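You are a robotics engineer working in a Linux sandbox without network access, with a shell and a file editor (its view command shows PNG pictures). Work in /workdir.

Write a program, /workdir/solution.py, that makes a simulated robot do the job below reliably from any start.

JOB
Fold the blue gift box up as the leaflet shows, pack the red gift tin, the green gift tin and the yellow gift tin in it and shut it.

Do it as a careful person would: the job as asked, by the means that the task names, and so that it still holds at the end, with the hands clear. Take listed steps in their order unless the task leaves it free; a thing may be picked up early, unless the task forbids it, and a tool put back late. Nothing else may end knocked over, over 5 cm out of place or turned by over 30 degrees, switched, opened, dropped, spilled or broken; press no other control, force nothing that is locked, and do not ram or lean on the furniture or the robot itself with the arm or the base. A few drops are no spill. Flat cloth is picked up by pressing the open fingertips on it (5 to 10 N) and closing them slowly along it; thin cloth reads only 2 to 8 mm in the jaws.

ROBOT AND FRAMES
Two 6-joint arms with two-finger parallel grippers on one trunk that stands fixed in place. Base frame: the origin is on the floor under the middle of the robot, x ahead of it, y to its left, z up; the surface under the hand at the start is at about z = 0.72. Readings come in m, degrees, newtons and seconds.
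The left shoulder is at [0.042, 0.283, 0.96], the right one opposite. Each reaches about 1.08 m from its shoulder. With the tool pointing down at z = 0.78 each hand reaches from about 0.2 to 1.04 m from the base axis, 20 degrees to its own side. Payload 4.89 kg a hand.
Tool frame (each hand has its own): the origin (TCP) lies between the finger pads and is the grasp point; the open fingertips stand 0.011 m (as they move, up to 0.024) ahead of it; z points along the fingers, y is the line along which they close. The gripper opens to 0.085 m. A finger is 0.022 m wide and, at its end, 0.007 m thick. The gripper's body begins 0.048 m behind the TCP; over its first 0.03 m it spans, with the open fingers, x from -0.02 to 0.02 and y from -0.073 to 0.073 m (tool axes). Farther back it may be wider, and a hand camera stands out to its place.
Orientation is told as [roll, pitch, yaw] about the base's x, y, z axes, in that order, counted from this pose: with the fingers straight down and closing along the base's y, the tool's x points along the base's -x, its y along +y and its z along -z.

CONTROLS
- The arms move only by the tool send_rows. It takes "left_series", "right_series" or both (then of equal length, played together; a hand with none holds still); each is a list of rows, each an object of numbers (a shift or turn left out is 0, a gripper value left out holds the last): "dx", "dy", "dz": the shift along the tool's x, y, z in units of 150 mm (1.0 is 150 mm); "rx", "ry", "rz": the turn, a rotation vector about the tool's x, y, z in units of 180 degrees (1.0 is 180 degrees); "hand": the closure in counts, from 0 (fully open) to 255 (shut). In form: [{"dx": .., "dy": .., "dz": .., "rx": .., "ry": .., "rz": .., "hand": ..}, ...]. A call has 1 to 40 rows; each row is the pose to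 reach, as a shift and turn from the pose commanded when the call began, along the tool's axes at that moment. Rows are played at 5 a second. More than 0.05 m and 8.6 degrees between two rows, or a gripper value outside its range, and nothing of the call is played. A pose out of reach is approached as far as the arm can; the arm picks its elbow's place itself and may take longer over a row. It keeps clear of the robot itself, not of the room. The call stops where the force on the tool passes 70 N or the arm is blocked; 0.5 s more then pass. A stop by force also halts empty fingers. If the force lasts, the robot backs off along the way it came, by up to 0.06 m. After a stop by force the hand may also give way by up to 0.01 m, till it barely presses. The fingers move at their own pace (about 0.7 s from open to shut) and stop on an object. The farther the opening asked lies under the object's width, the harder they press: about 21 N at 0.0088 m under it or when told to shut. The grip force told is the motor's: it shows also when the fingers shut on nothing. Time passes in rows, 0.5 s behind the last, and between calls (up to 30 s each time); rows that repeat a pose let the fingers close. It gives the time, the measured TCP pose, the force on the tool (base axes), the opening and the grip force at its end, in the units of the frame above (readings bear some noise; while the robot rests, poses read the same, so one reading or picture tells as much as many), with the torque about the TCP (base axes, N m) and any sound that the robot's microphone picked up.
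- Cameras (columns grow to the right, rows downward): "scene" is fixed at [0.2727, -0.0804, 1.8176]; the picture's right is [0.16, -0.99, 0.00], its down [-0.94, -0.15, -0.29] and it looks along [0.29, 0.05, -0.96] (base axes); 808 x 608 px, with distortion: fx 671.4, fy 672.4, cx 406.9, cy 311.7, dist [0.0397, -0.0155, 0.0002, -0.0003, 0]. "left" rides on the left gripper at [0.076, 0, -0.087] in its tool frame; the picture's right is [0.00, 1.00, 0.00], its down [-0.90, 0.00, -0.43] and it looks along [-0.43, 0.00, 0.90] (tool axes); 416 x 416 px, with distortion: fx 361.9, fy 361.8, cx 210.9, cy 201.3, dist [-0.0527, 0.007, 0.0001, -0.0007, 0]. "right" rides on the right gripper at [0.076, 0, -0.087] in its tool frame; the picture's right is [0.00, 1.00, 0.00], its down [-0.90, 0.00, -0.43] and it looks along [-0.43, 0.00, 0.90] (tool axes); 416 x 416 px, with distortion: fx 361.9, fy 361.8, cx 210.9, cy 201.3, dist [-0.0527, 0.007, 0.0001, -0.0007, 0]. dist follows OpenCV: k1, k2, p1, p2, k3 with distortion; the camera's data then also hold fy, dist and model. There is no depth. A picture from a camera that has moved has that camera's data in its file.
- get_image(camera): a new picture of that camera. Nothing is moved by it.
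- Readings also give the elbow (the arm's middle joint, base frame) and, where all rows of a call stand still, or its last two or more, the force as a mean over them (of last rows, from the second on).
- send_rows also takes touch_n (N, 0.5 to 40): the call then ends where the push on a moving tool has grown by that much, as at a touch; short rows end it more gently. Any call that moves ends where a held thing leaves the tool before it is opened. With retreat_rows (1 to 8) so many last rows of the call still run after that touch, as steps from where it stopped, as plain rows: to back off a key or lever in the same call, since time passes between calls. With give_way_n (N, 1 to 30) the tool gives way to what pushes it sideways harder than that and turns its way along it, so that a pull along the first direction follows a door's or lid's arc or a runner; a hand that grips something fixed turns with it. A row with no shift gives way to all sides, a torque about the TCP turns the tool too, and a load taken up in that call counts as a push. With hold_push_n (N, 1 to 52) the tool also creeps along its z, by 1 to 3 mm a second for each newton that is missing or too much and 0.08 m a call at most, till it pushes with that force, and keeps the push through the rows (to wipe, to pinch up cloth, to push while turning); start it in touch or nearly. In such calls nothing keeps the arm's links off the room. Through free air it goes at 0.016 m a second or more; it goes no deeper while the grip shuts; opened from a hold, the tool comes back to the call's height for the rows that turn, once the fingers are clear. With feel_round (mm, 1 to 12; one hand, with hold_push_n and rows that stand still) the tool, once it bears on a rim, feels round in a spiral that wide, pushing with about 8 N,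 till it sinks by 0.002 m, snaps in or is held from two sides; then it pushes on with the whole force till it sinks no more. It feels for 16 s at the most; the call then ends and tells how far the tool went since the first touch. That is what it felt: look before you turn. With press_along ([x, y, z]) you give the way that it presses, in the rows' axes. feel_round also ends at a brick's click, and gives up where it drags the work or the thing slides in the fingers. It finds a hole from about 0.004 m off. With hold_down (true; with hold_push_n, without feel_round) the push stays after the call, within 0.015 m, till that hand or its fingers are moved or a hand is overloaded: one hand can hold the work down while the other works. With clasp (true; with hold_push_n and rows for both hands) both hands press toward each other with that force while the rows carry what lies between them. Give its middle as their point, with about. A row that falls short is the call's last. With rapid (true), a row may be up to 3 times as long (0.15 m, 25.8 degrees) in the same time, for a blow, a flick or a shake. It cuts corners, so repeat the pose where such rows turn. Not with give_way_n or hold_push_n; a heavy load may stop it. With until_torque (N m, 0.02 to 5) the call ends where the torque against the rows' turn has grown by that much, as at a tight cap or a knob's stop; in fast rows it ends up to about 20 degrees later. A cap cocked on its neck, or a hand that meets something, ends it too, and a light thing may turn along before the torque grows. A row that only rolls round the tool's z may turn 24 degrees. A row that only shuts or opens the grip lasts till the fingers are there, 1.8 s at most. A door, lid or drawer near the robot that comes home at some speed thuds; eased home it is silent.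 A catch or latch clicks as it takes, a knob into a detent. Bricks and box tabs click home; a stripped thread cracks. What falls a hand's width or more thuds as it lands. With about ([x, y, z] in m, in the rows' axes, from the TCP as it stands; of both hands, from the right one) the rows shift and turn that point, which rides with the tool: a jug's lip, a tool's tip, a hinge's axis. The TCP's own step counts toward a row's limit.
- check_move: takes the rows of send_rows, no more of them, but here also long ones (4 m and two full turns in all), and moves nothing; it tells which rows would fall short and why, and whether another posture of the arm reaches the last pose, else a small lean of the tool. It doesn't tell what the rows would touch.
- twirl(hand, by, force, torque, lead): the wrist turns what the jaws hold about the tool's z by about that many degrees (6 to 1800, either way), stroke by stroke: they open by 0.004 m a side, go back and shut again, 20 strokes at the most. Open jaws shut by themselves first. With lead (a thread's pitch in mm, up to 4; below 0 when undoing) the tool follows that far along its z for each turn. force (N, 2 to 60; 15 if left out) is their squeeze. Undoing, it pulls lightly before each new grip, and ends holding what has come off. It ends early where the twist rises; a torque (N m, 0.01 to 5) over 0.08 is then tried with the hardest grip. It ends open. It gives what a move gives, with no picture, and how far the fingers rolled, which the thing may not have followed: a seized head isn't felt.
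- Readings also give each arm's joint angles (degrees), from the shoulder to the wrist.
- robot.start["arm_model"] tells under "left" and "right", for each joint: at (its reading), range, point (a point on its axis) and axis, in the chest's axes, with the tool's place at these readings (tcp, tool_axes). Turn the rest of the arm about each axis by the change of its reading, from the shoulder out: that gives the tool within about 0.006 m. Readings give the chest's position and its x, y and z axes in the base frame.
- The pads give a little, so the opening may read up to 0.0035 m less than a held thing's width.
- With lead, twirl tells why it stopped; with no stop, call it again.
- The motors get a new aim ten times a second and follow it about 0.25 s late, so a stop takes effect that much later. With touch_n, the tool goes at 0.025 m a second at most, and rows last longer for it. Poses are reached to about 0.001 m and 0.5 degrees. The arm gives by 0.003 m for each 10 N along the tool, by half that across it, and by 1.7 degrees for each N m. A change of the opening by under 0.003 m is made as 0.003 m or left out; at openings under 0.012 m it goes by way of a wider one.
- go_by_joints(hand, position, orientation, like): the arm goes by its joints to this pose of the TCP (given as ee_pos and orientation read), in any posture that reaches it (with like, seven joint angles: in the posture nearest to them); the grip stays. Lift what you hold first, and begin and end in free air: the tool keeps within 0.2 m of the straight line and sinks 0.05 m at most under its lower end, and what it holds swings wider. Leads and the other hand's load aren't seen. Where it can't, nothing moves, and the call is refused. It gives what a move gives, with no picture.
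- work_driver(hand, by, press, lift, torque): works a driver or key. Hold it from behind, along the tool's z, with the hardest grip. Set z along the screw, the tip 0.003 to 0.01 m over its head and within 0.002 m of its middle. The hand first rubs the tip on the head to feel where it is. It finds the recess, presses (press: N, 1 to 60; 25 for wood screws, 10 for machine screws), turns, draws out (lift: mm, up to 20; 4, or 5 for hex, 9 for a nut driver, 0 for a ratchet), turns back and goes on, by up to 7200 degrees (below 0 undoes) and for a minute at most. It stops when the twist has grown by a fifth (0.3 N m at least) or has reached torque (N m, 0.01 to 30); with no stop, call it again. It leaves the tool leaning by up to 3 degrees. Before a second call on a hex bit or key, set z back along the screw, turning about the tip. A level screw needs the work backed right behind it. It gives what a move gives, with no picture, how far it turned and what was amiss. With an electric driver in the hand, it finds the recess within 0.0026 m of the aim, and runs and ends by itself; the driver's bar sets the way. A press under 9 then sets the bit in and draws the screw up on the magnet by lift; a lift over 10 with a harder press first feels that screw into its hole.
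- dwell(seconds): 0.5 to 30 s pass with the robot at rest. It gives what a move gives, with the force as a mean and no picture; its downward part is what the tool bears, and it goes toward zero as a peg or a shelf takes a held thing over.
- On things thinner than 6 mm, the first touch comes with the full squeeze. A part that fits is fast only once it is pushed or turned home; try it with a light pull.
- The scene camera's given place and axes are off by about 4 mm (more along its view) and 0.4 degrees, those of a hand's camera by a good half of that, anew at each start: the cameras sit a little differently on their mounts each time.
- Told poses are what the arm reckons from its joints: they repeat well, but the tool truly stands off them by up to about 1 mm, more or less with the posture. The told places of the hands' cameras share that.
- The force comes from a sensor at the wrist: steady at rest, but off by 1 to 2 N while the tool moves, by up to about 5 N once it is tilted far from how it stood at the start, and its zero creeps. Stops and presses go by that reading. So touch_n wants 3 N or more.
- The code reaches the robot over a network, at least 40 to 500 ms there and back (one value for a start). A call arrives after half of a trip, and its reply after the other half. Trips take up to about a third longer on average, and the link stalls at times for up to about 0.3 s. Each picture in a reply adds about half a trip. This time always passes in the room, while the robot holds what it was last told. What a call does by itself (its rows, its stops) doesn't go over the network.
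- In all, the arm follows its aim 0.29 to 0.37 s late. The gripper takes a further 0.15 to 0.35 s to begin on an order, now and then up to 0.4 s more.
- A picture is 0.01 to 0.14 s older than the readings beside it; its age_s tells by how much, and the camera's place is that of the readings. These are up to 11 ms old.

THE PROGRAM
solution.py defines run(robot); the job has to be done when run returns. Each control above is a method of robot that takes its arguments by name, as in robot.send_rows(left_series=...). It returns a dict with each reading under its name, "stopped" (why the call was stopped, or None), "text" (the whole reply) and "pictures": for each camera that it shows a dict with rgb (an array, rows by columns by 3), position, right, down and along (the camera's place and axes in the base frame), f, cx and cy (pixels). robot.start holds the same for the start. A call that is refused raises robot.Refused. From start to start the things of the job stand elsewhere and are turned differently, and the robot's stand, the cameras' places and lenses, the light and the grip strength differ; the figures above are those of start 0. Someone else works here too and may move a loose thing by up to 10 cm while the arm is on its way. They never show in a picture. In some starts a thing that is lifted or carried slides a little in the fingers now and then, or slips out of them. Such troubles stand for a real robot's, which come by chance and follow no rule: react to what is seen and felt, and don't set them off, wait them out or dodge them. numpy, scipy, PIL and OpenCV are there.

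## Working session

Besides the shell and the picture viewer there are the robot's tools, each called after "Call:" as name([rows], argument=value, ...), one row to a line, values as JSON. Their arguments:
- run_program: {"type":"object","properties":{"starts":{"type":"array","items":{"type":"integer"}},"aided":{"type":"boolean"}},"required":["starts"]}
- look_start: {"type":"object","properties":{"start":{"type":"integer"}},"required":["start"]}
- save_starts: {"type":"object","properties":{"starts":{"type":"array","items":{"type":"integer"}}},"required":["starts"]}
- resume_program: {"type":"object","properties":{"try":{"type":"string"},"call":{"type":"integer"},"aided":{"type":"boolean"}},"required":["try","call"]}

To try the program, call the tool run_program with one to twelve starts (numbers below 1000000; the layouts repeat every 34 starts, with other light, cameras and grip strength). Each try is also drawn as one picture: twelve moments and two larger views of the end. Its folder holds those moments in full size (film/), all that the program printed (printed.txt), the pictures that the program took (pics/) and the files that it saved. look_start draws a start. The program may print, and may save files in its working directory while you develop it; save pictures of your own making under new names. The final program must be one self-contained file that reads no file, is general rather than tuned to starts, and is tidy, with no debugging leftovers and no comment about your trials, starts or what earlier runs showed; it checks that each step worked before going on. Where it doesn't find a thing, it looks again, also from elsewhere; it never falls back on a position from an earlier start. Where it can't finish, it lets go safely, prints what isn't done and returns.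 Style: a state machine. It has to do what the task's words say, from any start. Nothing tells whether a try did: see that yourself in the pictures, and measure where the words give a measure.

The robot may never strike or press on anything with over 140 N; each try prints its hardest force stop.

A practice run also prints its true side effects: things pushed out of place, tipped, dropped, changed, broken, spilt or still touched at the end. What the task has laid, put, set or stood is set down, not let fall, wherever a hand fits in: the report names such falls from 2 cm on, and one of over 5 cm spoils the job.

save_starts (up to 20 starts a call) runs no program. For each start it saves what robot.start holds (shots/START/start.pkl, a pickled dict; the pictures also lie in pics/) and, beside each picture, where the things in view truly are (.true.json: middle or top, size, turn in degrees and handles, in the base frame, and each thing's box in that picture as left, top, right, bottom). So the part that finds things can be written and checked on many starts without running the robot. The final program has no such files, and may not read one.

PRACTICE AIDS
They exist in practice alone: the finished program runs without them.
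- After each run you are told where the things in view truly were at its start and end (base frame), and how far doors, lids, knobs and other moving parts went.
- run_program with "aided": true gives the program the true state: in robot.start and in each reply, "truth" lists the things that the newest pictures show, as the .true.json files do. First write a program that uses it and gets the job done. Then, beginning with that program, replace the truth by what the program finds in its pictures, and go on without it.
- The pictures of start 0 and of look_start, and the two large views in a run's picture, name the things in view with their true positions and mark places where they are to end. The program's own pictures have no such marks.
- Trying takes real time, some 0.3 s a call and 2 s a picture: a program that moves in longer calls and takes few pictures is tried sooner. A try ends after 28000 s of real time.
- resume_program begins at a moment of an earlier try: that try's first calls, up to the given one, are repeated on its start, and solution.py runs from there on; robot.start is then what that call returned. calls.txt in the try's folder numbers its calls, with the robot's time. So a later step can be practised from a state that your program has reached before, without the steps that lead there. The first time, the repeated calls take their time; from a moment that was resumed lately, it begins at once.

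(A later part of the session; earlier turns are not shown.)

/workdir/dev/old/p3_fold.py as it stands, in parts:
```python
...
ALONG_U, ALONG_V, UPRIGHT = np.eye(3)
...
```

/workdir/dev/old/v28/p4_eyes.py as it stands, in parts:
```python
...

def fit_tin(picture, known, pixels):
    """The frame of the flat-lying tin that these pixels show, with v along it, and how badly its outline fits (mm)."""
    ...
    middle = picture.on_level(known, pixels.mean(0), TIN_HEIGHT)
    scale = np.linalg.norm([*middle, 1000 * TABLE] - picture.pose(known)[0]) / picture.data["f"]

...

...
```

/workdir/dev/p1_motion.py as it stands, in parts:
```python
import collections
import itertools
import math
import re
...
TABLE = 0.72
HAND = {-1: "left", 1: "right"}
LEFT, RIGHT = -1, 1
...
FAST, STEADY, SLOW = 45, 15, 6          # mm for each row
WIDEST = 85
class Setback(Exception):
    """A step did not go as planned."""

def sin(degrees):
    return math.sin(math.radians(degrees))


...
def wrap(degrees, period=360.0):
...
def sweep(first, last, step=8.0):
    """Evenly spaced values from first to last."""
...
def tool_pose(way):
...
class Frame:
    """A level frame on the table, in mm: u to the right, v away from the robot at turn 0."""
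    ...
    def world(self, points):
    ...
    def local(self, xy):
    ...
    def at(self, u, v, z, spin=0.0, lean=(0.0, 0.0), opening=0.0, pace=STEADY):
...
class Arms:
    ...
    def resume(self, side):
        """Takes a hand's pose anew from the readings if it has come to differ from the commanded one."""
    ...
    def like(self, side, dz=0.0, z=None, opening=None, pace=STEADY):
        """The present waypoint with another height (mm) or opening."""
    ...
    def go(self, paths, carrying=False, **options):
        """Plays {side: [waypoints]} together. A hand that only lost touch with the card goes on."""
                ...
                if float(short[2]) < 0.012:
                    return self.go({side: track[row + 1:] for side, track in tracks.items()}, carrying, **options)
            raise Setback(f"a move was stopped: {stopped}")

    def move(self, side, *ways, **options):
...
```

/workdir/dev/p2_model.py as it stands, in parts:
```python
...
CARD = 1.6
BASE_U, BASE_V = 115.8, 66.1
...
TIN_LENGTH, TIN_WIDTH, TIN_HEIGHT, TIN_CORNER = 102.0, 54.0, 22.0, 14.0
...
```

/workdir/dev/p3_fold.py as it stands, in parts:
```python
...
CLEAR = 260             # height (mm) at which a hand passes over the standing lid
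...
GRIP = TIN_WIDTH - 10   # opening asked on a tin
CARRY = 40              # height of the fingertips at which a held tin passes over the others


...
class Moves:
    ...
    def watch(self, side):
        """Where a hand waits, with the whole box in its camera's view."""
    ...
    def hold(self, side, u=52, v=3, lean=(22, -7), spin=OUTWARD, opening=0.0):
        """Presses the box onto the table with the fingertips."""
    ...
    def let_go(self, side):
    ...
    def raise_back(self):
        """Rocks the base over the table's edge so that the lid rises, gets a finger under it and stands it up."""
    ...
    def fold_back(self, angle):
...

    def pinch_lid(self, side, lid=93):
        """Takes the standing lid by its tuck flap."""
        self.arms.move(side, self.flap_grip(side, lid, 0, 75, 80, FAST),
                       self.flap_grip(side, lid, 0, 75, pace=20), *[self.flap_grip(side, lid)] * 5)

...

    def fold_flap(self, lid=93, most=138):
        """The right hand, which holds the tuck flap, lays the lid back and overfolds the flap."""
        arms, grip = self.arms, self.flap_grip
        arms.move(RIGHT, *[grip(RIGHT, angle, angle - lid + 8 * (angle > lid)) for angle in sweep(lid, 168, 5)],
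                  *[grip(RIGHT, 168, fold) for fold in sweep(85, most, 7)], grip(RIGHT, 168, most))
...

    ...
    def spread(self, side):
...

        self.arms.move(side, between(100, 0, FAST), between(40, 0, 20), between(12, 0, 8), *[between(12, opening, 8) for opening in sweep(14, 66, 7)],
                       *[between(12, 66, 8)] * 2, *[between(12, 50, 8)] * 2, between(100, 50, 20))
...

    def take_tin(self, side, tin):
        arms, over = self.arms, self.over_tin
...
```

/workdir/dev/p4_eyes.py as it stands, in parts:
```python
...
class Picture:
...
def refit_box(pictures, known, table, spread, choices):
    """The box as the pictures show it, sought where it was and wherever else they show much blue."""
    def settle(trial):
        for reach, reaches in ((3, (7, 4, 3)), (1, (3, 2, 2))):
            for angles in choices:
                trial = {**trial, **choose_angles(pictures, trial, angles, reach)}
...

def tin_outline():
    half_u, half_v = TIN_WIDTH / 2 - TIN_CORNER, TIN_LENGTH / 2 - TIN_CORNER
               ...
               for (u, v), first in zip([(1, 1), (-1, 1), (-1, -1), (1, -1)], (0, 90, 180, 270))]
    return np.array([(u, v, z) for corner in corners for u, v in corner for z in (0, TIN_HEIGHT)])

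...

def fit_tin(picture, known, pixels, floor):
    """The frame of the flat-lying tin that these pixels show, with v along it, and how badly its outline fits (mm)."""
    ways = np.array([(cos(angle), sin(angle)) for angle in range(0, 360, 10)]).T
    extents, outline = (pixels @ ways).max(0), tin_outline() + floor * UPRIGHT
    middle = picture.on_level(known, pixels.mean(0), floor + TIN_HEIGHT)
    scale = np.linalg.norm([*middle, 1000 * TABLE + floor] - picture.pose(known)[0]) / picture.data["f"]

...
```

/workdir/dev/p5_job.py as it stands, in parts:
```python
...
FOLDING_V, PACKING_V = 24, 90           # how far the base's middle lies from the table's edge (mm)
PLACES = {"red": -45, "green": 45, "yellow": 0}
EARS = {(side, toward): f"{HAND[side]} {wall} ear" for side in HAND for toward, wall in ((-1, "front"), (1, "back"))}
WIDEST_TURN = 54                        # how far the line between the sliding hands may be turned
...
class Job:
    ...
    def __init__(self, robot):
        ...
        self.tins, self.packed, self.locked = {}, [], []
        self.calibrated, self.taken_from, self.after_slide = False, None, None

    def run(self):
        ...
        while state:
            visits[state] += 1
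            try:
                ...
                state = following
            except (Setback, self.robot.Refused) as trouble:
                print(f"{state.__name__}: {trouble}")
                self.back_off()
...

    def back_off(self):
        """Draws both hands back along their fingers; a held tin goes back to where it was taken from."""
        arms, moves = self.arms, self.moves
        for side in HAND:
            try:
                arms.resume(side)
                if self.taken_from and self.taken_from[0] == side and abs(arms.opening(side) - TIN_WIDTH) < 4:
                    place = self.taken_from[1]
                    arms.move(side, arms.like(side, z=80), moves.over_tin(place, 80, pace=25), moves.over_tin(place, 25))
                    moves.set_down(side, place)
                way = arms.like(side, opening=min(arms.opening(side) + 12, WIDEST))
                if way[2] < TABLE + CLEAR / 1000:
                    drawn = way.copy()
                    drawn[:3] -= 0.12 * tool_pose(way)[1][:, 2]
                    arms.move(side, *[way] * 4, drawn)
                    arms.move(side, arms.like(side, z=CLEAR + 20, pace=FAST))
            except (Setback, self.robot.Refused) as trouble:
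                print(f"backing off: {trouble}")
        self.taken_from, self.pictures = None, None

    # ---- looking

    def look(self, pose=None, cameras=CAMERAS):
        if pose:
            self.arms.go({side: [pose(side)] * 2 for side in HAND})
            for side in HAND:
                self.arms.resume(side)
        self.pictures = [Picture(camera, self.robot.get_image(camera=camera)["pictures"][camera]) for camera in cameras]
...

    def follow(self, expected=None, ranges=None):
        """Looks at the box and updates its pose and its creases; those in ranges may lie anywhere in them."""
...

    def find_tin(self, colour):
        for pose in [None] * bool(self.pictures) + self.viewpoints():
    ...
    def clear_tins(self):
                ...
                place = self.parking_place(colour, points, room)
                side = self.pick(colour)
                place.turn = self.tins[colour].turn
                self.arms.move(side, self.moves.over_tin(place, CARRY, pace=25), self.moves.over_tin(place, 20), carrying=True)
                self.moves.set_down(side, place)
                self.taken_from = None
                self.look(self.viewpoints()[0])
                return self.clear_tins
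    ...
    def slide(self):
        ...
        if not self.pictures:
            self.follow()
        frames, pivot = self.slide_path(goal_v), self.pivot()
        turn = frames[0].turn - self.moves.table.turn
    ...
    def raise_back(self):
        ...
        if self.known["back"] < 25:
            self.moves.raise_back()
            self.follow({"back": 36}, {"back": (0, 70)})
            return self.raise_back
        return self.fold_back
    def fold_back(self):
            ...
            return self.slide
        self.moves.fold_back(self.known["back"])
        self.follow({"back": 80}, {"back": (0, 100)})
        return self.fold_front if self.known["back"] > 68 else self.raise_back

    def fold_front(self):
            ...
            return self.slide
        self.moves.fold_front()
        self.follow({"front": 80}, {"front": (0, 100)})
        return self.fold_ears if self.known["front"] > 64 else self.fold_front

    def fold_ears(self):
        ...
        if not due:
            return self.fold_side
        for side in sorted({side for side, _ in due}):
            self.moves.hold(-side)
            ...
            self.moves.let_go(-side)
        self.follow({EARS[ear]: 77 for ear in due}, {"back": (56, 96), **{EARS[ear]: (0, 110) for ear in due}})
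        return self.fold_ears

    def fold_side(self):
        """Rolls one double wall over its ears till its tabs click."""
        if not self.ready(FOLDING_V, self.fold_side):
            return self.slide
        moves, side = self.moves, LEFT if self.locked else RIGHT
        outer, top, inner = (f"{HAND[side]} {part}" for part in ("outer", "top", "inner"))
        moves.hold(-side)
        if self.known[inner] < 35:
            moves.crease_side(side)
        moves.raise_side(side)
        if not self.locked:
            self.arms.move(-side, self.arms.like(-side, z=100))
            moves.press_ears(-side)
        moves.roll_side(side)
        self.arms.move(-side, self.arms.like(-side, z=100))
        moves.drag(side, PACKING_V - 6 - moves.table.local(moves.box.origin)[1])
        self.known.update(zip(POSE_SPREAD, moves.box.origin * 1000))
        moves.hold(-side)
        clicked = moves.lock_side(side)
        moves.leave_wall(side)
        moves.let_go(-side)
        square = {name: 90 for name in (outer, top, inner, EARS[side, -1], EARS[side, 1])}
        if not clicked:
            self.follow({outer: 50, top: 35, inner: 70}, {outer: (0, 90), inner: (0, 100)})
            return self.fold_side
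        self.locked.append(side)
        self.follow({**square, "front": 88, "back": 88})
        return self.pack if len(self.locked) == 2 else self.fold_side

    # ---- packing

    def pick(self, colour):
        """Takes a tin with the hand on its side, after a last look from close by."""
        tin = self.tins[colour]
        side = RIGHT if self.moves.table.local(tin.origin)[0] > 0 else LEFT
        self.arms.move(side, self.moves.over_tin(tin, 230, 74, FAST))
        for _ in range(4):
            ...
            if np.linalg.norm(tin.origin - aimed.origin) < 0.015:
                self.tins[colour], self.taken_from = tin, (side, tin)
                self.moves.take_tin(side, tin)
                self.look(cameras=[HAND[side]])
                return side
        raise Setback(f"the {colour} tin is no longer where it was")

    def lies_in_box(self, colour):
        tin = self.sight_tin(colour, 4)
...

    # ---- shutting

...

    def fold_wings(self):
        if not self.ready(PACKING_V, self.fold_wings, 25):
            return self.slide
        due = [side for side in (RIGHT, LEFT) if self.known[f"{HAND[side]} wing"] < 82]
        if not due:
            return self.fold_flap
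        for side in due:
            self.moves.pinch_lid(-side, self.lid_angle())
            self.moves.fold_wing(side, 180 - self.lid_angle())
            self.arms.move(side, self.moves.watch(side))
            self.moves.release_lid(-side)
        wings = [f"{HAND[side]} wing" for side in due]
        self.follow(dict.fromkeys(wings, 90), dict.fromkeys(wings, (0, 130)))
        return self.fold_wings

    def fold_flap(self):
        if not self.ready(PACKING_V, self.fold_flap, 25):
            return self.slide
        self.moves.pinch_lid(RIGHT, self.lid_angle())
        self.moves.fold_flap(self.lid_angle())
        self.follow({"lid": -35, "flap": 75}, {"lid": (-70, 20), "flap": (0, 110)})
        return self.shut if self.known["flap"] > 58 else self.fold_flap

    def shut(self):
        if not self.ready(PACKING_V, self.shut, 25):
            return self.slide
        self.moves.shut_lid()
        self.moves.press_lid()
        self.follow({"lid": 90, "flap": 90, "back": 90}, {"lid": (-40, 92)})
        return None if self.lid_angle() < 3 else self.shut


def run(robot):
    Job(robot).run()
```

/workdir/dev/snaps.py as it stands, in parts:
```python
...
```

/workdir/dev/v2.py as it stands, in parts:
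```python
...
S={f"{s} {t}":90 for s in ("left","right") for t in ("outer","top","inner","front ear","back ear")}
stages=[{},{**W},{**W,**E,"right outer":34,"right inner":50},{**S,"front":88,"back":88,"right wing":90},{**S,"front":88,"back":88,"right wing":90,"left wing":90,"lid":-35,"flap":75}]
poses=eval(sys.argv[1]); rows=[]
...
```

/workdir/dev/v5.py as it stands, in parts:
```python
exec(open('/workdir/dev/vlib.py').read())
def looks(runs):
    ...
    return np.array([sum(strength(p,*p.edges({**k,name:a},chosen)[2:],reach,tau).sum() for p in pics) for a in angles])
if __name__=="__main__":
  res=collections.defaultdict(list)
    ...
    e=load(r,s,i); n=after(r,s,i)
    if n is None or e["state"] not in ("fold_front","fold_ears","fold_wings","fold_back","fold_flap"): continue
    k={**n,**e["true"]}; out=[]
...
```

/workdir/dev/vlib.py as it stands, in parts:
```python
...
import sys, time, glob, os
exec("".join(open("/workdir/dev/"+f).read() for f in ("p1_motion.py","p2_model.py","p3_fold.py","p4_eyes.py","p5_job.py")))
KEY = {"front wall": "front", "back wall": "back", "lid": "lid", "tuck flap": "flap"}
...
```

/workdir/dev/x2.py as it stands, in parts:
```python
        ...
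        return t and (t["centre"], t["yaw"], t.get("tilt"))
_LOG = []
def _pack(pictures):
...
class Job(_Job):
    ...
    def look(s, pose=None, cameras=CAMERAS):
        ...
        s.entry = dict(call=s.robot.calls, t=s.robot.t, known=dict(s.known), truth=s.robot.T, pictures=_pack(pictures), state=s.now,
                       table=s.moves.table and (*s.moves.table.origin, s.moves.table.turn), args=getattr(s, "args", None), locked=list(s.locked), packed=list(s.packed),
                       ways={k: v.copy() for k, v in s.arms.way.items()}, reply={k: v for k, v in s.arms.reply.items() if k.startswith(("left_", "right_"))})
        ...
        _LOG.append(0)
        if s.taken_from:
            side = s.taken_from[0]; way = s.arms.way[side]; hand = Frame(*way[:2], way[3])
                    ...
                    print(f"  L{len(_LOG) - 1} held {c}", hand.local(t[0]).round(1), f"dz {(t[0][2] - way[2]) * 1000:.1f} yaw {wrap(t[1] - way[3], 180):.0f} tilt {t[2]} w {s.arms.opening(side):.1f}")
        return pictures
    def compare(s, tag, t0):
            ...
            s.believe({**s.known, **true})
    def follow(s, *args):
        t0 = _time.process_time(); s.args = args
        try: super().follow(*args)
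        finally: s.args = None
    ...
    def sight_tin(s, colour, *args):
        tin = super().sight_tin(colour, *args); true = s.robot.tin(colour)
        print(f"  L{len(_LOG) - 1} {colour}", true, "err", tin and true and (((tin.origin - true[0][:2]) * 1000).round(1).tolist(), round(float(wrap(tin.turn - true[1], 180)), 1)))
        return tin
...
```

```bash
cd /workdir/dev; cat > ed.py <<'E'
def sub(f,a,b):
    s=open(f).read(); assert s.count(a)==1,(f,a,s.count(a)); open(f,'w').write(s.replace(a,b))
def between(f,a,b,new):
    s=open(f).read(); i=s.index(a); j=s.index(b,i) if b else len(s); open(f,'w').write(s[:i]+new+s[j:])
E
python3 - <<'E'
from ed import *
f='p4_eyes.py'
sub(f,'''def fit_tin(picture, known, pixels, floor):''','''def fit_tin(picture, known, pixels):''')
sub(f,'''tin_outline() + floor * UPRIGHT''','''tin_outline()''')
sub(f,'''floor + TIN_HEIGHT)''','''TIN_HEIGHT)''')
sub(f,'''1000 * TABLE + floor]''','''1000 * TABLE]''')
f='p3_fold.py'
between(f,'    def take_tin(',None,'''    def in_box(self, tin):
        return np.all(np.abs(self.box.local(tin.origin)) < (BASE_U, BASE_V))

    def take_tin(self, side, tin):
        arms, over = self.arms, self.over_tin
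        opening = 63 if self.in_box(tin) else 74
        arms.move(side, over(tin, 110, opening), over(tin, 34 + 50 * self.in_box(tin), opening, 25))
        arms.move(side, over(tin, 9, opening, SLOW), touch_n=8)
        arms.move(side, *[over(tin, 9)] * 4)
        if abs(arms.opening(side) - TIN_WIDTH) > 4:
            raise Setback("the jaws missed the tin")

    def way_to_box(self, side, tin, place):
        """The way of a held tin round the standing lid and over a side wall, till it is above its place."""
        def beside(u, v, z):
            return self.box.side(side).at(u, v, z, lean=(0, -10), opening=GRIP, pace=25)

        if self.in_box(tin):
            return [self.over_tin(tin, CARRY), self.over_tin(place, CARRY)]
        (u, v), last_u = self.box.side(side).local(tin.origin), self.box.side(side).local(place.origin)[0]
        way = [self.over_tin(tin, CARRY), *[beside(245, 130, CARRY)] * int(u < 245 and v > 130)]
        return way + [beside(255, -30, CARRY), beside(210, -35, CARRY), beside(175, -35, OVER_WALL),
                      beside(last_u, -35, OVER_WALL), self.over_tin(place, OVER_WALL)]

    def carry(self, side, way, place, floor=0.0):
        """Takes the held tin along a way and lowers it, by feel, till it is just above the floor at its place."""
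        arms = self.arms
        arms.move(side, arms.like(side, dz=9, pace=SLOW), *way, carrying=True)
        arms.move(side, self.over_tin(place, floor + 16, pace=SLOW), carrying=True, touch_n=7)

    def set_down(self, side, place, floor=0.0):
        arms, over = self.arms, self.over_tin
        arms.move(side, over(place, floor + 8, pace=4), carrying=True)
        arms.move(side, *[over(place, floor + 8, 61)] * 4, over(place, 30, 61, 8), over(place, 120, 61, 25))
''')
sub(f,'''CARRY = 40 ''','''OVER_WALL = 76          # the same for the box's walls
CARRY = 40 ''')
s=open(f).read(); a='OVER_WALL = 76          # the same for the box\'s walls\n'; s=s.replace(a,''); s=s.replace('passes over the others\n','passes over the others\n'+a); open(f,'w').write(s)
sub(f,'''        self.arms.move(side, between(100, 0, FAST), between(40, 0, 20), between(12, 0, 8), *[between(12, opening, 8) for opening in sweep(14, 66, 7)],''','''        self.arms.move(side, between(100, 0, FAST), between(36, 0, 20))
        self.arms.move(side, between(12, 0, SLOW), touch_n=8)
        self.arms.move(side, *[between(12, opening, 8) for opening in sweep(14, 66, 7)],''')
f='p5_job.py'
sub(f,'''PLACES = {"red": -45, "green": 45, "yellow": 0}
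''','''PLACES = {"red": -45, "green": 45, "yellow": 0}                        # the u at which each tin is laid
SLOTS = {"red": (-84, -36), "green": (36, 84), "yellow": (-9, 9)}       # and between which it has to stay
SIDE_STAGES = np.array([(0, 0, 0), (34, 5, 51), (51, 40, 76), (90, 94, 85)])    # flat, creased, rolled, locked
''')
sub(f,'''        self.calibrated, self.taken_from, self.after_slide = False, None, None
''','''        self.choices, self.way_back = [], []
        self.calibrated, self.after_slide = False, None
''')
between(f,'            visits[state] += 1','            except (Setback, self.robot.Refused) as trouble:\n                print(f"{state','''            attempt = state, len(self.locked), len(self.packed)
            visits[attempt] += 1
            try:
                if visits[attempt] > MOST_VISITS:
                    self.back_off()
                    print("Not done:", self.left_to_do())
                    return
                following = state()
                if state == self.slide != following:
                    visits[attempt] = 0
                state = following
''')
between(f,'    def back_off(self)','    # ---- looking','''    def back_off(self):
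        """Draws both hands back along their fingers; a held tin goes back to where it was taken from."""
        arms = self.arms
        for side in HAND:
            try:
                arms.resume(side)
                if self.way_back and self.way_back[0] == side and abs(arms.opening(side) - TIN_WIDTH) < 4:
                    self.put_back(*self.way_back)
                way = arms.like(side, opening=min(arms.opening(side) + 12, WIDEST))
                if way[2] < TABLE + CLEAR / 1000:
                    drawn = way.copy()
                    drawn[:3] -= 0.12 * tool_pose(way)[1][:, 2]
                    arms.move(side, *[way] * 4, drawn)
                    arms.move(side, arms.like(side, z=CLEAR + 20, pace=FAST))
            except (Setback, self.robot.Refused) as trouble:
                print(f"backing off: {trouble}")
        self.way_back, self.pictures = [], None

    def put_back(self, side, tin, way):
        nearest = np.argmin([np.linalg.norm(point[:2] - self.arms.way[side][:2]) for point in way])
        floor = CARD * self.moves.in_box(tin)
        self.moves.carry(side, way[nearest::-1], tin, floor)
        self.moves.set_down(side, tin, floor)

''')
between(f,'    def follow(self','    def find_tin','''    def expect(self, angles, *choices):
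        """Notes, ahead of a stroke, the angles that it should leave and those among which the next look chooses."""
        self.known, self.choices = {**self.known, **angles}, choices

    def follow(self):
        """Looks at the box and updates its pose and its creases."""
        loose = ["lid", "flap", "left wing", "right wing"] + ["front", "back"] * (not self.locked)
        loose += [name for angles in self.choices for name in angles[0] if "ear" not in name]
        spread = {**POSE_SPREAD, **(dict.fromkeys(loose, 4) if self.calibrated else MOUNT_SPREAD)}
        for pose in (self.moves.watch, *self.viewpoints()[:2]):
            pictures = self.look(pose)
            best = refit_box(pictures, self.known, self.moves.table, spread, self.choices)
            found, in_view = support(pictures, best)
            if found > max(100, 0.3 * in_view):
                self.choices = []
                return self.believe(best)
        raise Setback("the box is not to be seen")

    def sight_tin(self, colour):
        """A tin's frame from the newest picture that shows it best; None where none shows it well."""
        fits = [fit_tin(picture, self.known, patch) for picture in self.pictures for patch in tin_patches(picture, colour)]
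        frame, misfit = min(fits, key=lambda fit: fit[1], default=(None, math.inf))
        return frame if frame and misfit < (4 if self.moves.in_box(frame) else 2.5) else None

''')
sub(f,'''                side = self.pick(colour)
                place.turn = self.tins[colour].turn
                self.arms.move(side, self.moves.over_tin(place, CARRY, pace=25), self.moves.over_tin(place, 20), carrying=True)
                self.moves.set_down(side, place)
                self.taken_from = None
''','''                side, tin = self.pick(colour)
                place.turn = tin.turn
                self.lay(side, tin, [self.moves.over_tin(spot, CARRY, pace=25) for spot in (tin, place)], place)
''')
sub(f,'''            self.moves.raise_back()
            self.follow({"back": 36}, {"back": (0, 70)})
''','''            self.expect({"back": 36}, span("back", 0, 70))
            self.moves.raise_back()
            self.follow()
''')
sub(f,'''        self.moves.fold_back(self.known["back"])
        self.follow({"back": 80}, {"back": (0, 100)})
''','''        raised = self.known["back"]
        self.expect({"back": 78}, span("back", 0, 100), *[span(f"{name} wing", -20, 100) for name in HAND.values()])
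        self.moves.fold_back(raised)
        self.follow()
''')
sub(f,'''        self.moves.fold_front()
        self.follow({"front": 80}, {"front": (0, 100)})
''','''        self.expect({"front": 77, EARS[LEFT, -1]: -33, EARS[RIGHT, -1]: -33}, span("front", 0, 100))
        self.moves.fold_front()
        self.follow()
''')
sub(f,'''        for side in sorted({side for side, _ in due}):''','''        self.expect({EARS[ear]: 77 for ear in due}, span("back", 56, 96), *[span(EARS[ear], -48, 112) for ear in due])
        for side in sorted({side for side, _ in due}):''')
sub(f,'''        self.follow({EARS[ear]: 77 for ear in due}, {"back": (56, 96), **{EARS[ear]: (0, 110) for ear in due}})
''','''        self.follow()
''')
between(f,'    def fold_side(self)','    # ---- packing','''    def fold_side(self):
        """Rolls one double wall over its ears till its tabs click."""
        moves, side = self.moves, LEFT if self.locked else RIGHT
        parts = [f"{HAND[side]} {part}" for part in ("outer", "top", "inner")]
        if not self.pictures:
            self.follow()
        outer, top, inner = (self.known[part] for part in parts)
        if outer > 82 and top + inner > 160:
            self.locked.append(side)
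            self.expect({**dict(zip(parts, SIDE_STAGES[-1])), EARS[side, -1]: 90, EARS[side, 1]: 90, "front": 88, "back": 89})
            self.follow()
            return self.pack if len(self.locked) == 2 else self.fold_side
        if not self.ready(FOLDING_V, self.fold_side):
            return self.slide
        stages = np.transpose([np.interp(sweep(0, 3, 0.125), range(4), column) for column in SIDE_STAGES.T])
        self.expect({}, [dict(zip(parts, stage)) for stage in stages], span("back", 60, 96))
        moves.hold(-side)
        if top + inner < 40:
            moves.crease_side(side)
        moves.raise_side(side)
        if not self.locked:
            self.arms.move(-side, self.arms.like(-side, z=100))
            moves.press_ears(-side)
        moves.roll_side(side)
        self.arms.move(-side, self.arms.like(-side, z=100))
        moves.drag(side, PACKING_V - 6 - moves.table.local(moves.box.origin)[1])
        self.known.update(zip(POSE_SPREAD, moves.box.origin * 1000))
        moves.hold(-side)
        if moves.lock_side(side):
            self.expect({**dict(zip(parts, SIDE_STAGES[-1])), "front": 88, "back": 89}, *self.choices)
        moves.leave_wall(side)
        moves.let_go(-side)
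        self.follow()
        return self.fold_side

''')
sub(f,'''                self.tins[colour], self.taken_from = tin, (side, tin)
                self.moves.take_tin(side, tin)
                self.look(cameras=[HAND[side]])
                return side
''','''                self.moves.take_tin(side, tin)
                return side, tin
''')
between(f,'    def lies_in_box','    # ---- shutting','''    def lay(self, side, tin, way, place, floor=0.0):
        self.way_back = [side, tin, way]
        self.moves.carry(side, way, place, floor)
        self.moves.set_down(side, place, floor)
        self.way_back = []

    def in_slot(self, colour, tin):
        u, v = self.moves.box.local(tin.origin)
        return SLOTS[colour][0] < u < SLOTS[colour][1] and -5 < v < 14 and abs(wrap(tin.turn - self.moves.box.turn, 180)) < 9

    def pack(self):
        """Lays the next tin in the box, or lays it anew if it is not in its slot; the last goes between the others."""
        if not self.ready(PACKING_V, self.pack, 30 if self.packed else 12):
            return self.slide
        moves, colour = self.moves, list(PLACES)[len(self.packed)]
        tin = self.tins[colour] = self.find_tin(colour)
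        if self.in_slot(colour, tin):
            self.packed.append(colour)
            return self.fold_wings if len(self.packed) == len(PLACES) else self.pack
        if len(self.packed) == 2 and not moves.in_box(tin):
            moves.spread(RIGHT)
            self.arms.move(RIGHT, moves.watch(RIGHT))
        side, tin = self.pick(colour)
        place = Frame(*moves.box.world((PLACES[colour], 4)), moves.box.turn)
        self.lay(side, tin, moves.way_to_box(side, tin, place), place, CARD)
        self.follow()
        return self.pack

''')
between(f,'    def fold_wings(self)','def run(robot)','''    def fold_wings(self):
        if not self.pictures:
            self.follow()
        due = {side: f"{name} wing" for side, name in HAND.items() if self.known[f"{name} wing"] < 80}
        if not due:
            return self.fold_flap
        self.expect(dict.fromkeys(due.values(), 88), span("lid", -20, 20), *[span(wing, -20, 120) for wing in due.values()])
        for side in due:
            self.moves.pinch_lid(-side, self.lid_angle())
            self.moves.fold_wing(side, 180 - self.lid_angle())
            self.arms.move(side, self.moves.watch(side))
            self.moves.release_lid(-side)
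        self.follow()
        return self.fold_wings

    def fold_flap(self):
        if not self.pictures:
            self.follow()
        if self.known["flap"] > 58:
            return self.shut
        lid, flap = self.lid_angle(), self.known["flap"]
        self.expect({"lid": -35, "flap": 74}, span("lid", -70, 20), span("flap", 0, 110))
        self.moves.pinch_lid(RIGHT, lid, flap)
        self.moves.fold_flap(lid, flap)
        self.follow()
        return self.fold_flap

    def shut(self):
        """Shuts the lid. It stays down only with its flap tucked in, so its angle tells that the box is shut."""
        if not self.pictures:
            self.follow()
        self.expect({"lid": 90, "flap": 89, "back": 90}, span("lid", -40, 92))
        self.moves.shut_lid()
        self.moves.press_lid()
        lid = lid_by_print(self.look(self.moves.watch), self.known)
        if lid and lid > 87:
            return None
        if lid:
            self.expect({"lid": lid, "flap": 60})
        self.follow()
        return self.shut


''')
f='p3_fold.py'
sub(f,'''    def pinch_lid(self, side, lid=93):
        """Takes the standing lid by its tuck flap."""
        self.arms.move(side, self.flap_grip(side, lid, 0, 75, 80, FAST),
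                       self.flap_grip(side, lid, 0, 75, pace=20), *[self.flap_grip(side, lid)] * 5)''','''    def pinch_lid(self, side, lid, fold=0.0):
        """Takes the standing lid by its tuck flap."""
        self.arms.move(side, self.flap_grip(side, lid, fold, 75, 80, FAST),
                       self.flap_grip(side, lid, fold, 75, pace=20), *[self.flap_grip(side, lid, fold)] * 5)''')
sub(f,'''    def fold_flap(self, lid=93, most=138):''','''    def fold_flap(self, lid, fold, most=138):''')
sub(f,'''grip(RIGHT, angle, angle - lid + 8 * (angle > lid)) for angle in sweep(lid, 168, 5)]''','''grip(RIGHT, angle, np.interp(angle, [lid, 168], [fold, 83])) for angle in sweep(lid, 168, 5)]''')
f='p5_job.py'
sub(f,'''        if pose:
            self.arms.go({side: [pose(side)] * 2 for side in HAND})
''','''        if pose:
            with contextlib.suppress(OutOfReach):
                self.arms.go({side: [pose(side)] * 2 for side in HAND})
''')
f='p1_motion.py'
sub(f,'import collections\n','import collections\nimport contextlib\n')
sub(f,'''

def sin(''','''

class OutOfReach(Setback):
    """A hand fell short of its pose."""


def sin(''')
sub(f,'''carrying, **options)
            raise Setback(f"a move was stopped: {stopped}")''','''carrying, **options)
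                raise OutOfReach(stopped)
            raise Setback(f"a move was stopped: {stopped}")''')
f='x2.py'
sub(f,'''args=getattr(s, "args", None)''','''args=getattr(s, "args", None), choices=s.choices''')
between(f,'        if s.taken_from:','        return pictures','')
sub(f,'''    def follow(s, *args):
        t0 = _time.process_time(); s.args = args
        try: super().follow(*args)''','''    def follow(s):
        t0 = _time.process_time(); s.args = ()
        try: super().follow()''')
sub(f,'''        print(f"  L{len(_LOG) - 1} {colour}", true, "err", tin and true and (((tin.origin - true[0][:2]) * 1000).round(1).tolist(), round(float(wrap(tin.turn - true[1], 180)), 1)))''','''        err = tin and true and (*((tin.origin - true[0][:2]) * 1000).round(1).tolist(), round(float(wrap(tin.turn - true[1], 180)), 1))
        was = _TINS.get(colour); _TINS[colour] = true or was
        moved = true and was and np.linalg.norm(np.subtract(true[0], was[0])) > 0.004
        if not tin or moved or (err and max(map(abs, err)) > 3): print(f"  L{len(_LOG) - 1} {colour}", true, "err", err, tin and s.moves.in_box(tin) and s.moves.box.local(tin.origin).round())''')
sub(f,'_LOG = []','_LOG, _TINS = [], {}')
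E
cat > v7.py <<'E'
"""regression of follow on saved looks. v7.py runs [perturb]"""
exec(open('/workdir/dev/vlib.py').read())
from v5 import looks
import multiprocessing
def one(a):
    r,s,i=a; e=load(r,s,i); T=e["true"]
    if "x" not in T or e["state"] in ("shut",) or (s in (70,80,85,95) and i>16): return
    k=dict(e["known"]); locked=e["locked"]; cal=not (e["state"]=="slide" and k["back"]==0 and abs(k.get(("left",0),0))<9 and i<12 and False)
    if "choices" in e: ch=e["choices"]
    else:
        exp,rng=(list(e["args"])+[None,None])[:2]; k.update(exp or {}); ch=[span(n,*v) for n,v in (rng or {}).items()]
        if e["state"]=="fold_front": k.update({EARS[LEFT,-1]:-33,EARS[RIGHT,-1]:-33})
        if e["state"]=="fold_back": ch+=[span(f"{n} wing",-20,100) for n in HAND.values()]
        if e["state"]=="fold_side" and exp:
            side=[n for n in exp if "outer" in n][0].split()[0]; parts=[f"{side} {p}" for p in ("outer","top","inner")]
            st=np.transpose([np.interp(sweep(0,3,0.125),range(4),c) for c in SIDE_STAGES.T]); ch=[[dict(zip(parts,x)) for x in st],span("back",60,96)]; locked=locked[:-1]
    if len(sys.argv)>2:
        g=np.random.default_rng(i+s); m=float(sys.argv[2])
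        for n,d in zip(POSE_SPREAD,(m,m,m/3)): k[n]+=g.uniform(-d,d)
    loose=["lid","flap","left wing","right wing"]+["front","back"]*(not locked)+[n for a in ch for n in a[0] if "ear" not in n]
    t=time.time(); b=refit_box(e["pics"],k,Frame(*e["table"]),{**POSE_SPREAD,**dict.fromkeys(loose,4)},ch); t=time.time()-t
    err={n:wrap(b[n]-v) for n,v in T.items()}; bad={n:v for n,v in err.items() if abs(v)>(2.5 if n in "xy" else 1 if n=="turn" else 8)}
    f,n=support(e["pics"],b)
    return (f"{r} {s} L{i} {e['state']} {t:.0f}s {f:.0f}/{n} back={b['back']:.0f} front={b['front']:.0f} "+" ".join(f"{ab(n)}{v:+.0f}" for n,v in bad.items()),bool(bad),[err[n] for n in POSE_SPREAD],f/n)
if __name__=="__main__":
    R=[x for x in multiprocessing.Pool(2).map(one,list(looks(eval(sys.argv[1])))) if x]
    print(*[x[0] for x in R if x[1]],sep="\n"); print(len(R),"rms",np.sqrt(np.mean(np.square([x[2] for x in R]),0)).round(2),"least support",min(x[3] for x in R))
E
export OMP_NUM_THREADS=1; time python3 v7.py [28]
```

```text
28 70 L13 fold_back 4s 284/683 back=94 front=0 lid-18
28 70 L14 fold_front 1s 412/853 back=77 front=15 lfe-33 rfe-33
28 76 L8 slide 0s 473/733 back=-1 front=0 x+3
28 80 L15 fold_front 1s 365/815 back=80 front=14 lfe-33 rbe+32 rfe-33
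28 85 L10 fold_front 1s 472/972 back=78 front=13 lfe-33 rfe-33
28 92 L21 fold_side 1s 387/1130 back=88 front=85 lw-31 li+45 lt-83 lfe-10 lo-48
28 95 L9 raise_back 2s 138/687 back=41 front=1 x+3 turn-1
28 95 L13 fold_front 1s 487/909 back=76 front=14 lfe-33 rfe-33
28 99 L2 slide 0s 463/727 back=-1 front=-0 x-3
28 99 L9 fold_ears 3s 531/977 back=77 front=76 x+3
28 99 L10 fold_side 2s 506/1110 back=89 front=83 x+4
106 rms [0.92 0.64 0.3 ] least support 0.2008061837064643
real	1m16.209s
user	2m10.897s
sys	0m1.092s
```

```bash
cd /workdir/dev; python3 - <<'E'
exec(open('/workdir/dev/vlib.py').read())
ims=[]
for s,i in ((70,13),(95,9)):
    e=load(28,s,i); pics=e["pics"]; k={**e["known"],**e["args"][0]}; n=after(28,s,i); print(show(k),"|",show(e["true"]),"|",show(n))
    ch=[span(a,*v) for a,v in e["args"][1].items()]
    spread={**POSE_SPREAD,**dict.fromkeys(["lid","flap","left wing","right wing","front","back"],4)}
    for pre in (0,1):
        t=k
        if pre: t=fit_box(pics,t,POSE_SPREAD,(12,8,5)); print("  pre",show(t))
        for reach,reaches in ((3,(7,4,3)),(1,(3,2,2))):
            t={**t,**choose_angles(pics,t,ch[0],reach)}; a=t["back"]; t=fit_box(pics,t,spread,reaches); print("  ",a,show(t),support(pics,t))
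    for p in pics:
        im=draw(p,{**n,**e["true"]})
        if p.camera=="scene": im=cv2.resize(crop(p,k,im,130),(416,416),interpolation=cv2.INTER_CUBIC)
        ims.append(im)
sheet(ims,3)
E
```

```text
back=80 lw=10 x=471 | lw=6 lid=8 x=479 turn=-2 | back=82 lid=7 lbe=12 lw=7 rbe=-16 x=479 turn=-2
   84.0 back=91 lid=-7 flap=5 lw=7 rw=-2 x=478 turn=-2 (np.float64(264.1671779347182), 658)
   92.0 back=93 lid=-10 flap=6 lw=6 rw=-4 x=478 turn=-2 (np.float64(271.9453518170004), 666)
  pre back=80 lw=10 x=471 y=-2
   84.0 back=91 lid=-7 flap=5 lw=7 rw=-2 x=478 turn=-2 (np.float64(263.84082722299), 658)
   92.0 back=93 lid=-10 flap=6 lw=6 rw=-4 x=478 turn=-2 (np.float64(271.6151369842681), 666)
back=46 x=528 y=3 | x=513 turn=6 | lw=6 lo=3 ro=2 x=525
   50.0 back=44 lid=2 flap=5 rw=-2 x=520 y=2 turn=4 (np.float64(123.1877203811746), 689)
   44.0 back=41 lid=4 flap=8 rw=-3 x=516 turn=5 (np.float64(137.95384820634098), 687)
  pre back=46 x=518 turn=5
   0.0 lw=6 x=511 turn=6 (np.float64(439.69388614146436), 707)
   0.0 lw=6 x=511 turn=6 (np.float64(438.9897932702502), 707)
```

View /workdir/v/a.png

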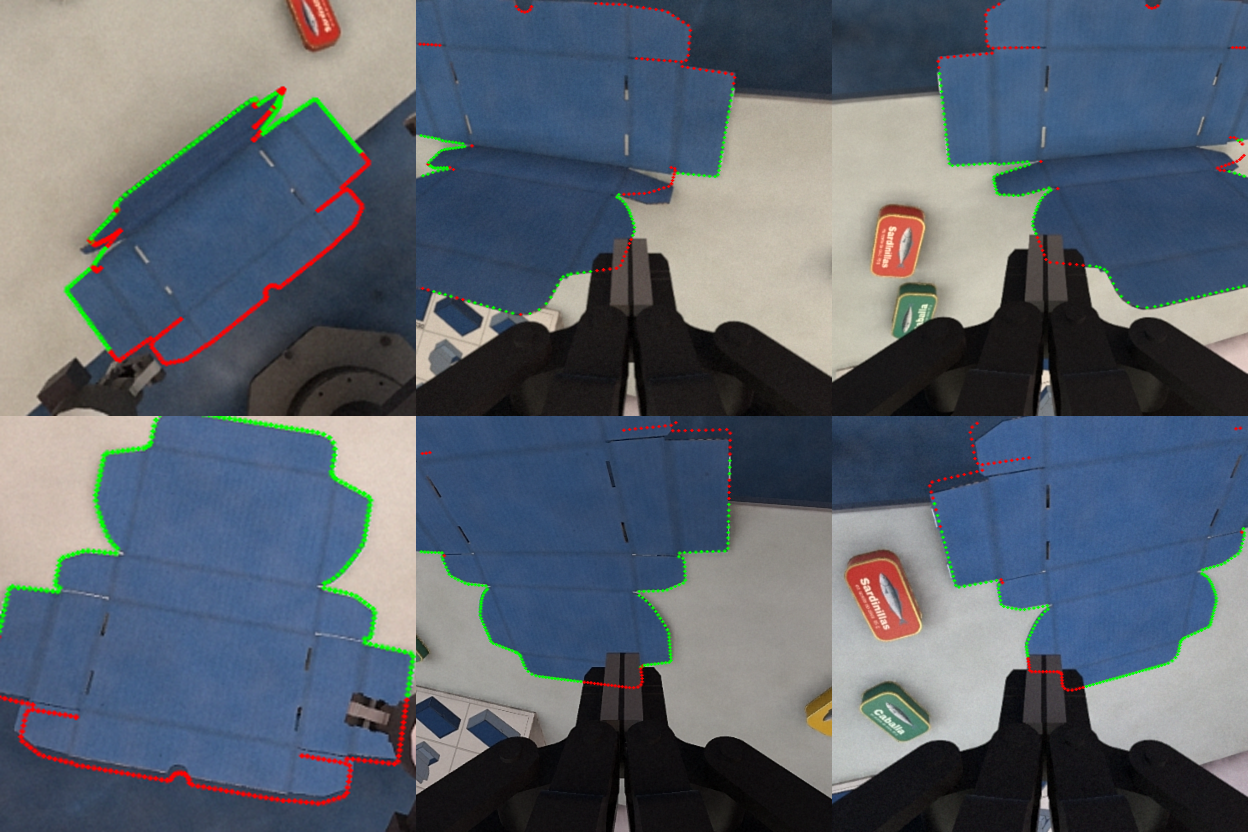

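```bash
cd /workdir/dev; python3 - <<'E'
from ed import *
sub('p4_eyes.py','''    def settle(trial):
''','''    def settle(trial):
        trial = fit_box(pictures, trial, POSE_SPREAD, (12, 8, 5))
''')
sub('p5_job.py','''span("back", 0, 100), *[span(f"{name} wing", -20, 100) for name in HAND.values()])''','''span("back", 0, 88), span("lid", -12, 20),
                    *[span(f"{name} wing", -20, 100) for name in HAND.values()])''')
E
grep -B3 -A9 "^> raise_back" ../runs/028_start95/log.txt | head -22 | cut -c1-170; grep -h "  table" ../runs/028_start*/log.txt | xargs; python3 - <<'E'
import pickle,glob
for s in (70,73,76,80,85,92,95,99):
    e=pickle.load(open(sorted(glob.glob(f"/workdir/runs/028_start{s}/look_*.pkl"))[-1],"rb")); print(s,[round(float(x),4) for x in e["table"]],end="; ")
E
MORE=10 python3 res.py 28 95 8 raise_back fold_back '{"raise_back":(3,["scene"])}'
```

```text
  L5 follow 1s sup 466/733 err -0.5 -1.5 0.4 | x=528 y=4 turn=1
> calibrate #26 t=49 F=10
  L8 follow 1s sup 467/718 err -0.0 -1.1 0.4 |
> raise_back #36 t=64 F=2
    #40 t=82 stop=stopped in row 9 (right hand): the held thing left the tool; the commanded pose is now the measured one []
  L9 follow 2s sup 443/705 err -2.0 -0.8 -0.2 | x=513 y=1 turn=6
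> raise_back #48 t=102 F=23
> slide #48 t=102 F=0
  L10 follow 1s sup 451/721 err -0.6 -0.8 -0.2 | x=527 turn=0
> raise_back #53 t=118 F=3
    #60 t=150 stop=stopped in row 5 (right hand): the held thing left the tool; the commanded pose is now the measured one []
  L11 follow 2s sup 439/717 err -0.8 -0.9 -0.1 | lw=9
> raise_back #65 t=156 F=28
> fold_back #65 t=156 F=0
  L12 follow 2s sup 451/722 err 0.2 -0.7 0.1 | lw=6 x=523
> fold_front #74 t=194 F=34
    #76 t=208 stop=None ["left hand out of reach, approached as far as the arm can: row 31 (row 31: the arm would meet the robot's body; short by 0.004 m and 1.0 degrees)
  L13 follow 2s sup 515/845 err 0.3 -0.5 0.0 | rbe=-14 front=13 x=574 y=-28 turn=-33
> fold_front #83 t=228 F=19
> slide #83 t=228 F=0
  L14 follow 1s sup 498/768 err 0.3 -1.0 -0.1 | rbe=-10 x=533 y=-13
> slide #89 t=246 F=13
table [0.4484 0. ] 0.0 table [ 0.548 -0. ] 0.0 table [0.553 0. ] 0.0 table [0.448 0. ] 0.0 table [0.3992 0. ] 0.0 table [5.994e-01 4.000e-04] 0.0 table [0.4987 0. ] 0.0 table [0.547 0. ] 0.0
70 [0.4524, 0.0, -0.25]; 73 [0.5528, -0.0, -0.75]; 76 [0.5523, 0.0, 0.0]; 80 [0.4536, 0.0, 0.0]; 85 [0.4014, 0.0, 0.25]; 92 [0.605, 0.0004, 0.0]; 95 [0.5007, 0.0, 0.0]; 99 [0.5527, 0.0, 0.0]; 1474 ../solution.py
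resume 028_start95 call 36 t 64.2
```

Call:
resume_program(try="028_start95", call=36, aided=true)

```text
start 95: the program ran to its end; ended at 113 s after 38 calls; force stops 0; side effects: tin gift is still touched; picture: runs/032_start95/film.png
truly, at the start (base frame, m): blue gift box middle [0.73, 0.091, 0.721], turned -82.0 degrees; red gift tin middle [0.593, -0.29, 0.731], turned 8.0 degrees; blue gift box inside top [0.734, 0.091, 0.722], turned -82.0 degrees; green gift tin middle [0.778, -0.318, 0.731], turned 23.0 degrees; yellow gift tin middle [0.745, 0.358, 0.731], turned 154.0 degrees; blue gift box left wall top middle [0.706, 0.259, 0.721], turned to 0.0 degrees (shut 90.0, open 0.0); blue gift box left outer wall middle [0.71, 0.231, 0.721], turned to 0.0 degrees (shut 90.0, open 0.0); blue gift box left inner wall middle [0.702, 0.287, 0.721], turned to 0.0 degrees (shut 90.0, open 0.0); blue gift box left front ear middle [0.62, 0.219, 0.721], turned to -0.0 degrees (shut 90.0, open 0.0); blue gift box left back ear middle [0.799, 0.245, 0.721], turned to 0.0 degrees (shut 90.0, open 0.0); blue gift box front wall middle [0.639, 0.078, 0.721], turned to 0.0 degrees (shut 90.0, open 0.0); blue gift box back wall middle [0.821, 0.104, 0.721], turned to -0.0 degrees (shut 90.0, open 0.0); blue gift box left lid wing middle [0.896, 0.243, 0.721], turned to 0.0 degrees (shut 90.0, open 0.0); blue gift box lid middle [0.911, 0.117, 0.721], turned to 0.0 degrees (shut 90.0, open 0.0); blue gift box right outer wall middle [0.75, -0.05, 0.721], turned to 0.0 degrees (shut 90.0, open 0.0); blue gift box right front ear middle [0.66, -0.063, 0.721], turned to -0.0 degrees (shut 90.0, open 0.0)
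truly, at the end (base frame, m): blue gift box middle [0.51, 0.001, 0.725], turned -85.0 degrees; red gift tin middle [0.593, -0.29, 0.731], turned 8.0 degrees; blue gift box inside top [0.513, 0.001, 0.728], turned -85.0 degrees; green gift tin middle [0.778, -0.318, 0.731], turned 23.0 degrees; yellow gift tin middle [0.745, 0.406, 0.731], turned 154.0 degrees; blue gift box left lid wing middle [0.649, 0.144, 0.825], turned to 5.6 degrees (shut 90.0, open 0.0); blue gift box right outer wall middle [0.522, -0.141, 0.73], turned to 0.8 degrees (shut 90.0, open 0.0); blue gift box right wall top middle [0.524, -0.169, 0.732], turned to 0.2 degrees (shut 90.0, open 0.0); blue gift box right front ear middle [0.439, -0.15, 0.696], turned to -0.0 degrees (shut 90.0, open 0.0); blue gift box front wall middle [0.425, -0.008, 0.691], turned to 0.0 degrees (shut 90.0, open 0.0); blue gift box lid middle [0.659, 0.017, 0.826], turned to 0.5 degrees (shut 90.0, open 0.0); blue gift box right back ear middle [0.602, -0.133, 0.771], turned to 0.0 degrees (shut 90.0, open 0.0); blue gift box back wall middle [0.59, 0.009, 0.767], turned to 18.3 degrees (shut 90.0, open 0.0); blue gift box right inner wall middle [0.527, -0.197, 0.733], turned to -0.0 degrees (shut 90.0, open 0.0); blue gift box left back ear middle [0.577, 0.151, 0.761], turned to 0.0 degrees (shut 90.0, open 0.0); blue gift box tuck flap middle [0.725, 0.025, 0.884], turned to 0.0 degrees (shut 90.0, open 0.0)
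truly, parts that move: blue gift box left wall top turns from 90 (shut) to 0 (open) degrees: 0 at the start, 0 to 0.1 on the way, 0.1 at the end; blue gift box left outer wall turns from 90 (shut) to 0 (open) degrees: 0 at the start, 0 to 0 on the way, 0 at the end; blue gift box left inner wall turns from 90 (shut) to 0 (open) degrees: 0 at the start, 0 to 0 on the way, -0 at the end; blue gift box left front ear turns from 90 (shut) to 0 (open) degrees: -0 at the start, -0 to -0 on the way, 0 at the end; blue gift box left back ear turns from 90 (shut) to 0 (open) degrees: 0 at the start, 0 to 0 on the way, 0 at the end; blue gift box front wall turns from 90 (shut) to 0 (open) degrees: 0 at the start, 0 to 0 on the way, 0 at the end; blue gift box back wall turns from 90 (shut) to 0 (open) degrees: -0 at the start, -0.9 to 44 on the way, 18.3 at the end; blue gift box left lid wing turns from 90 (shut) to 0 (open) degrees: 0 at the start, 0 to 15 on the way, 5.6 at the end
raise_back []
```

```bash
cd /workdir/dev; cut -c1-170 ../runs/032_start95/log.txt; python3 - <<'E'
exec(open('/workdir/dev/vlib.py').read())
e=load(28,95,8); print(e["pics"][0].project(e["known"],np.array([560,0,750.])))
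E
python3 snaps.py 032_start95 0,1,2,3,4,5,6,8 scene 420,370,230
```

```text
> raise_back #0 t=0 F=0
  L0 follow 1s sup 463/718 err 0.1 -1.0 0.4 | x=528 y=4
   S0 raise_back rF=[-2, 1, 17] w=37 lF=[2, 2, 1] w=0 ro=0 rfe=0 lw=0 rt=0 front=0 lbe=0 ri=-0 rbe=0 back=-1 li=-0 lt=0 x=528 y=4 turn=1
   S1 raise_back rF=[-6, 0, 19] w=37 lF=[2, 2, 1] w=0
   S2 raise_back rF=[-10, 1, 20] w=38 lF=[2, 2, 1] w=0 x=525
   S3 raise_back rF=[-12, 2, 18] w=37 lF=[2, 2, 1] w=0
   S4 raise_back lF=[2, 3, 1] w=0 lid=-0 flap=0
   S5 raise_back rF=[-11, 0, 19] w=38 lw=7 lid=2 back=4
   S6 raise_back rF=[-2, 2, 18] w=37 lw=15 lid=5 back=11 x=527
    #20 raise_back t=94 stopped in row 3 (right hand): the held thing left the tool
   S7 raise_back rF=[0, 1, 5] w=38 lw=8 lid=2 back=3 x=518 y=1
   S8 raise_back lF=[3, 2, 0] w=0 lw=13 lid=3 back=7 x=516
   S9 raise_back lF=[4, 3, 0] w=0 ro=2 lid=7 back=19 x=512 turn=4
   S10 raise_back lF=[5, 4, 1] w=0 lw=6 ro=1 back=44 x=509
   S11 raise_back lF=[4, 3, 0] w=0
   S12 raise_back lF=[4, 3, 0] w=0 lw=7 lid=4 back=32
   S13 raise_back lF=[3, 2, 1] w=0 lid=1 back=22
END time 112.4
cpu 2
[370.33210438 339.49092921]
```

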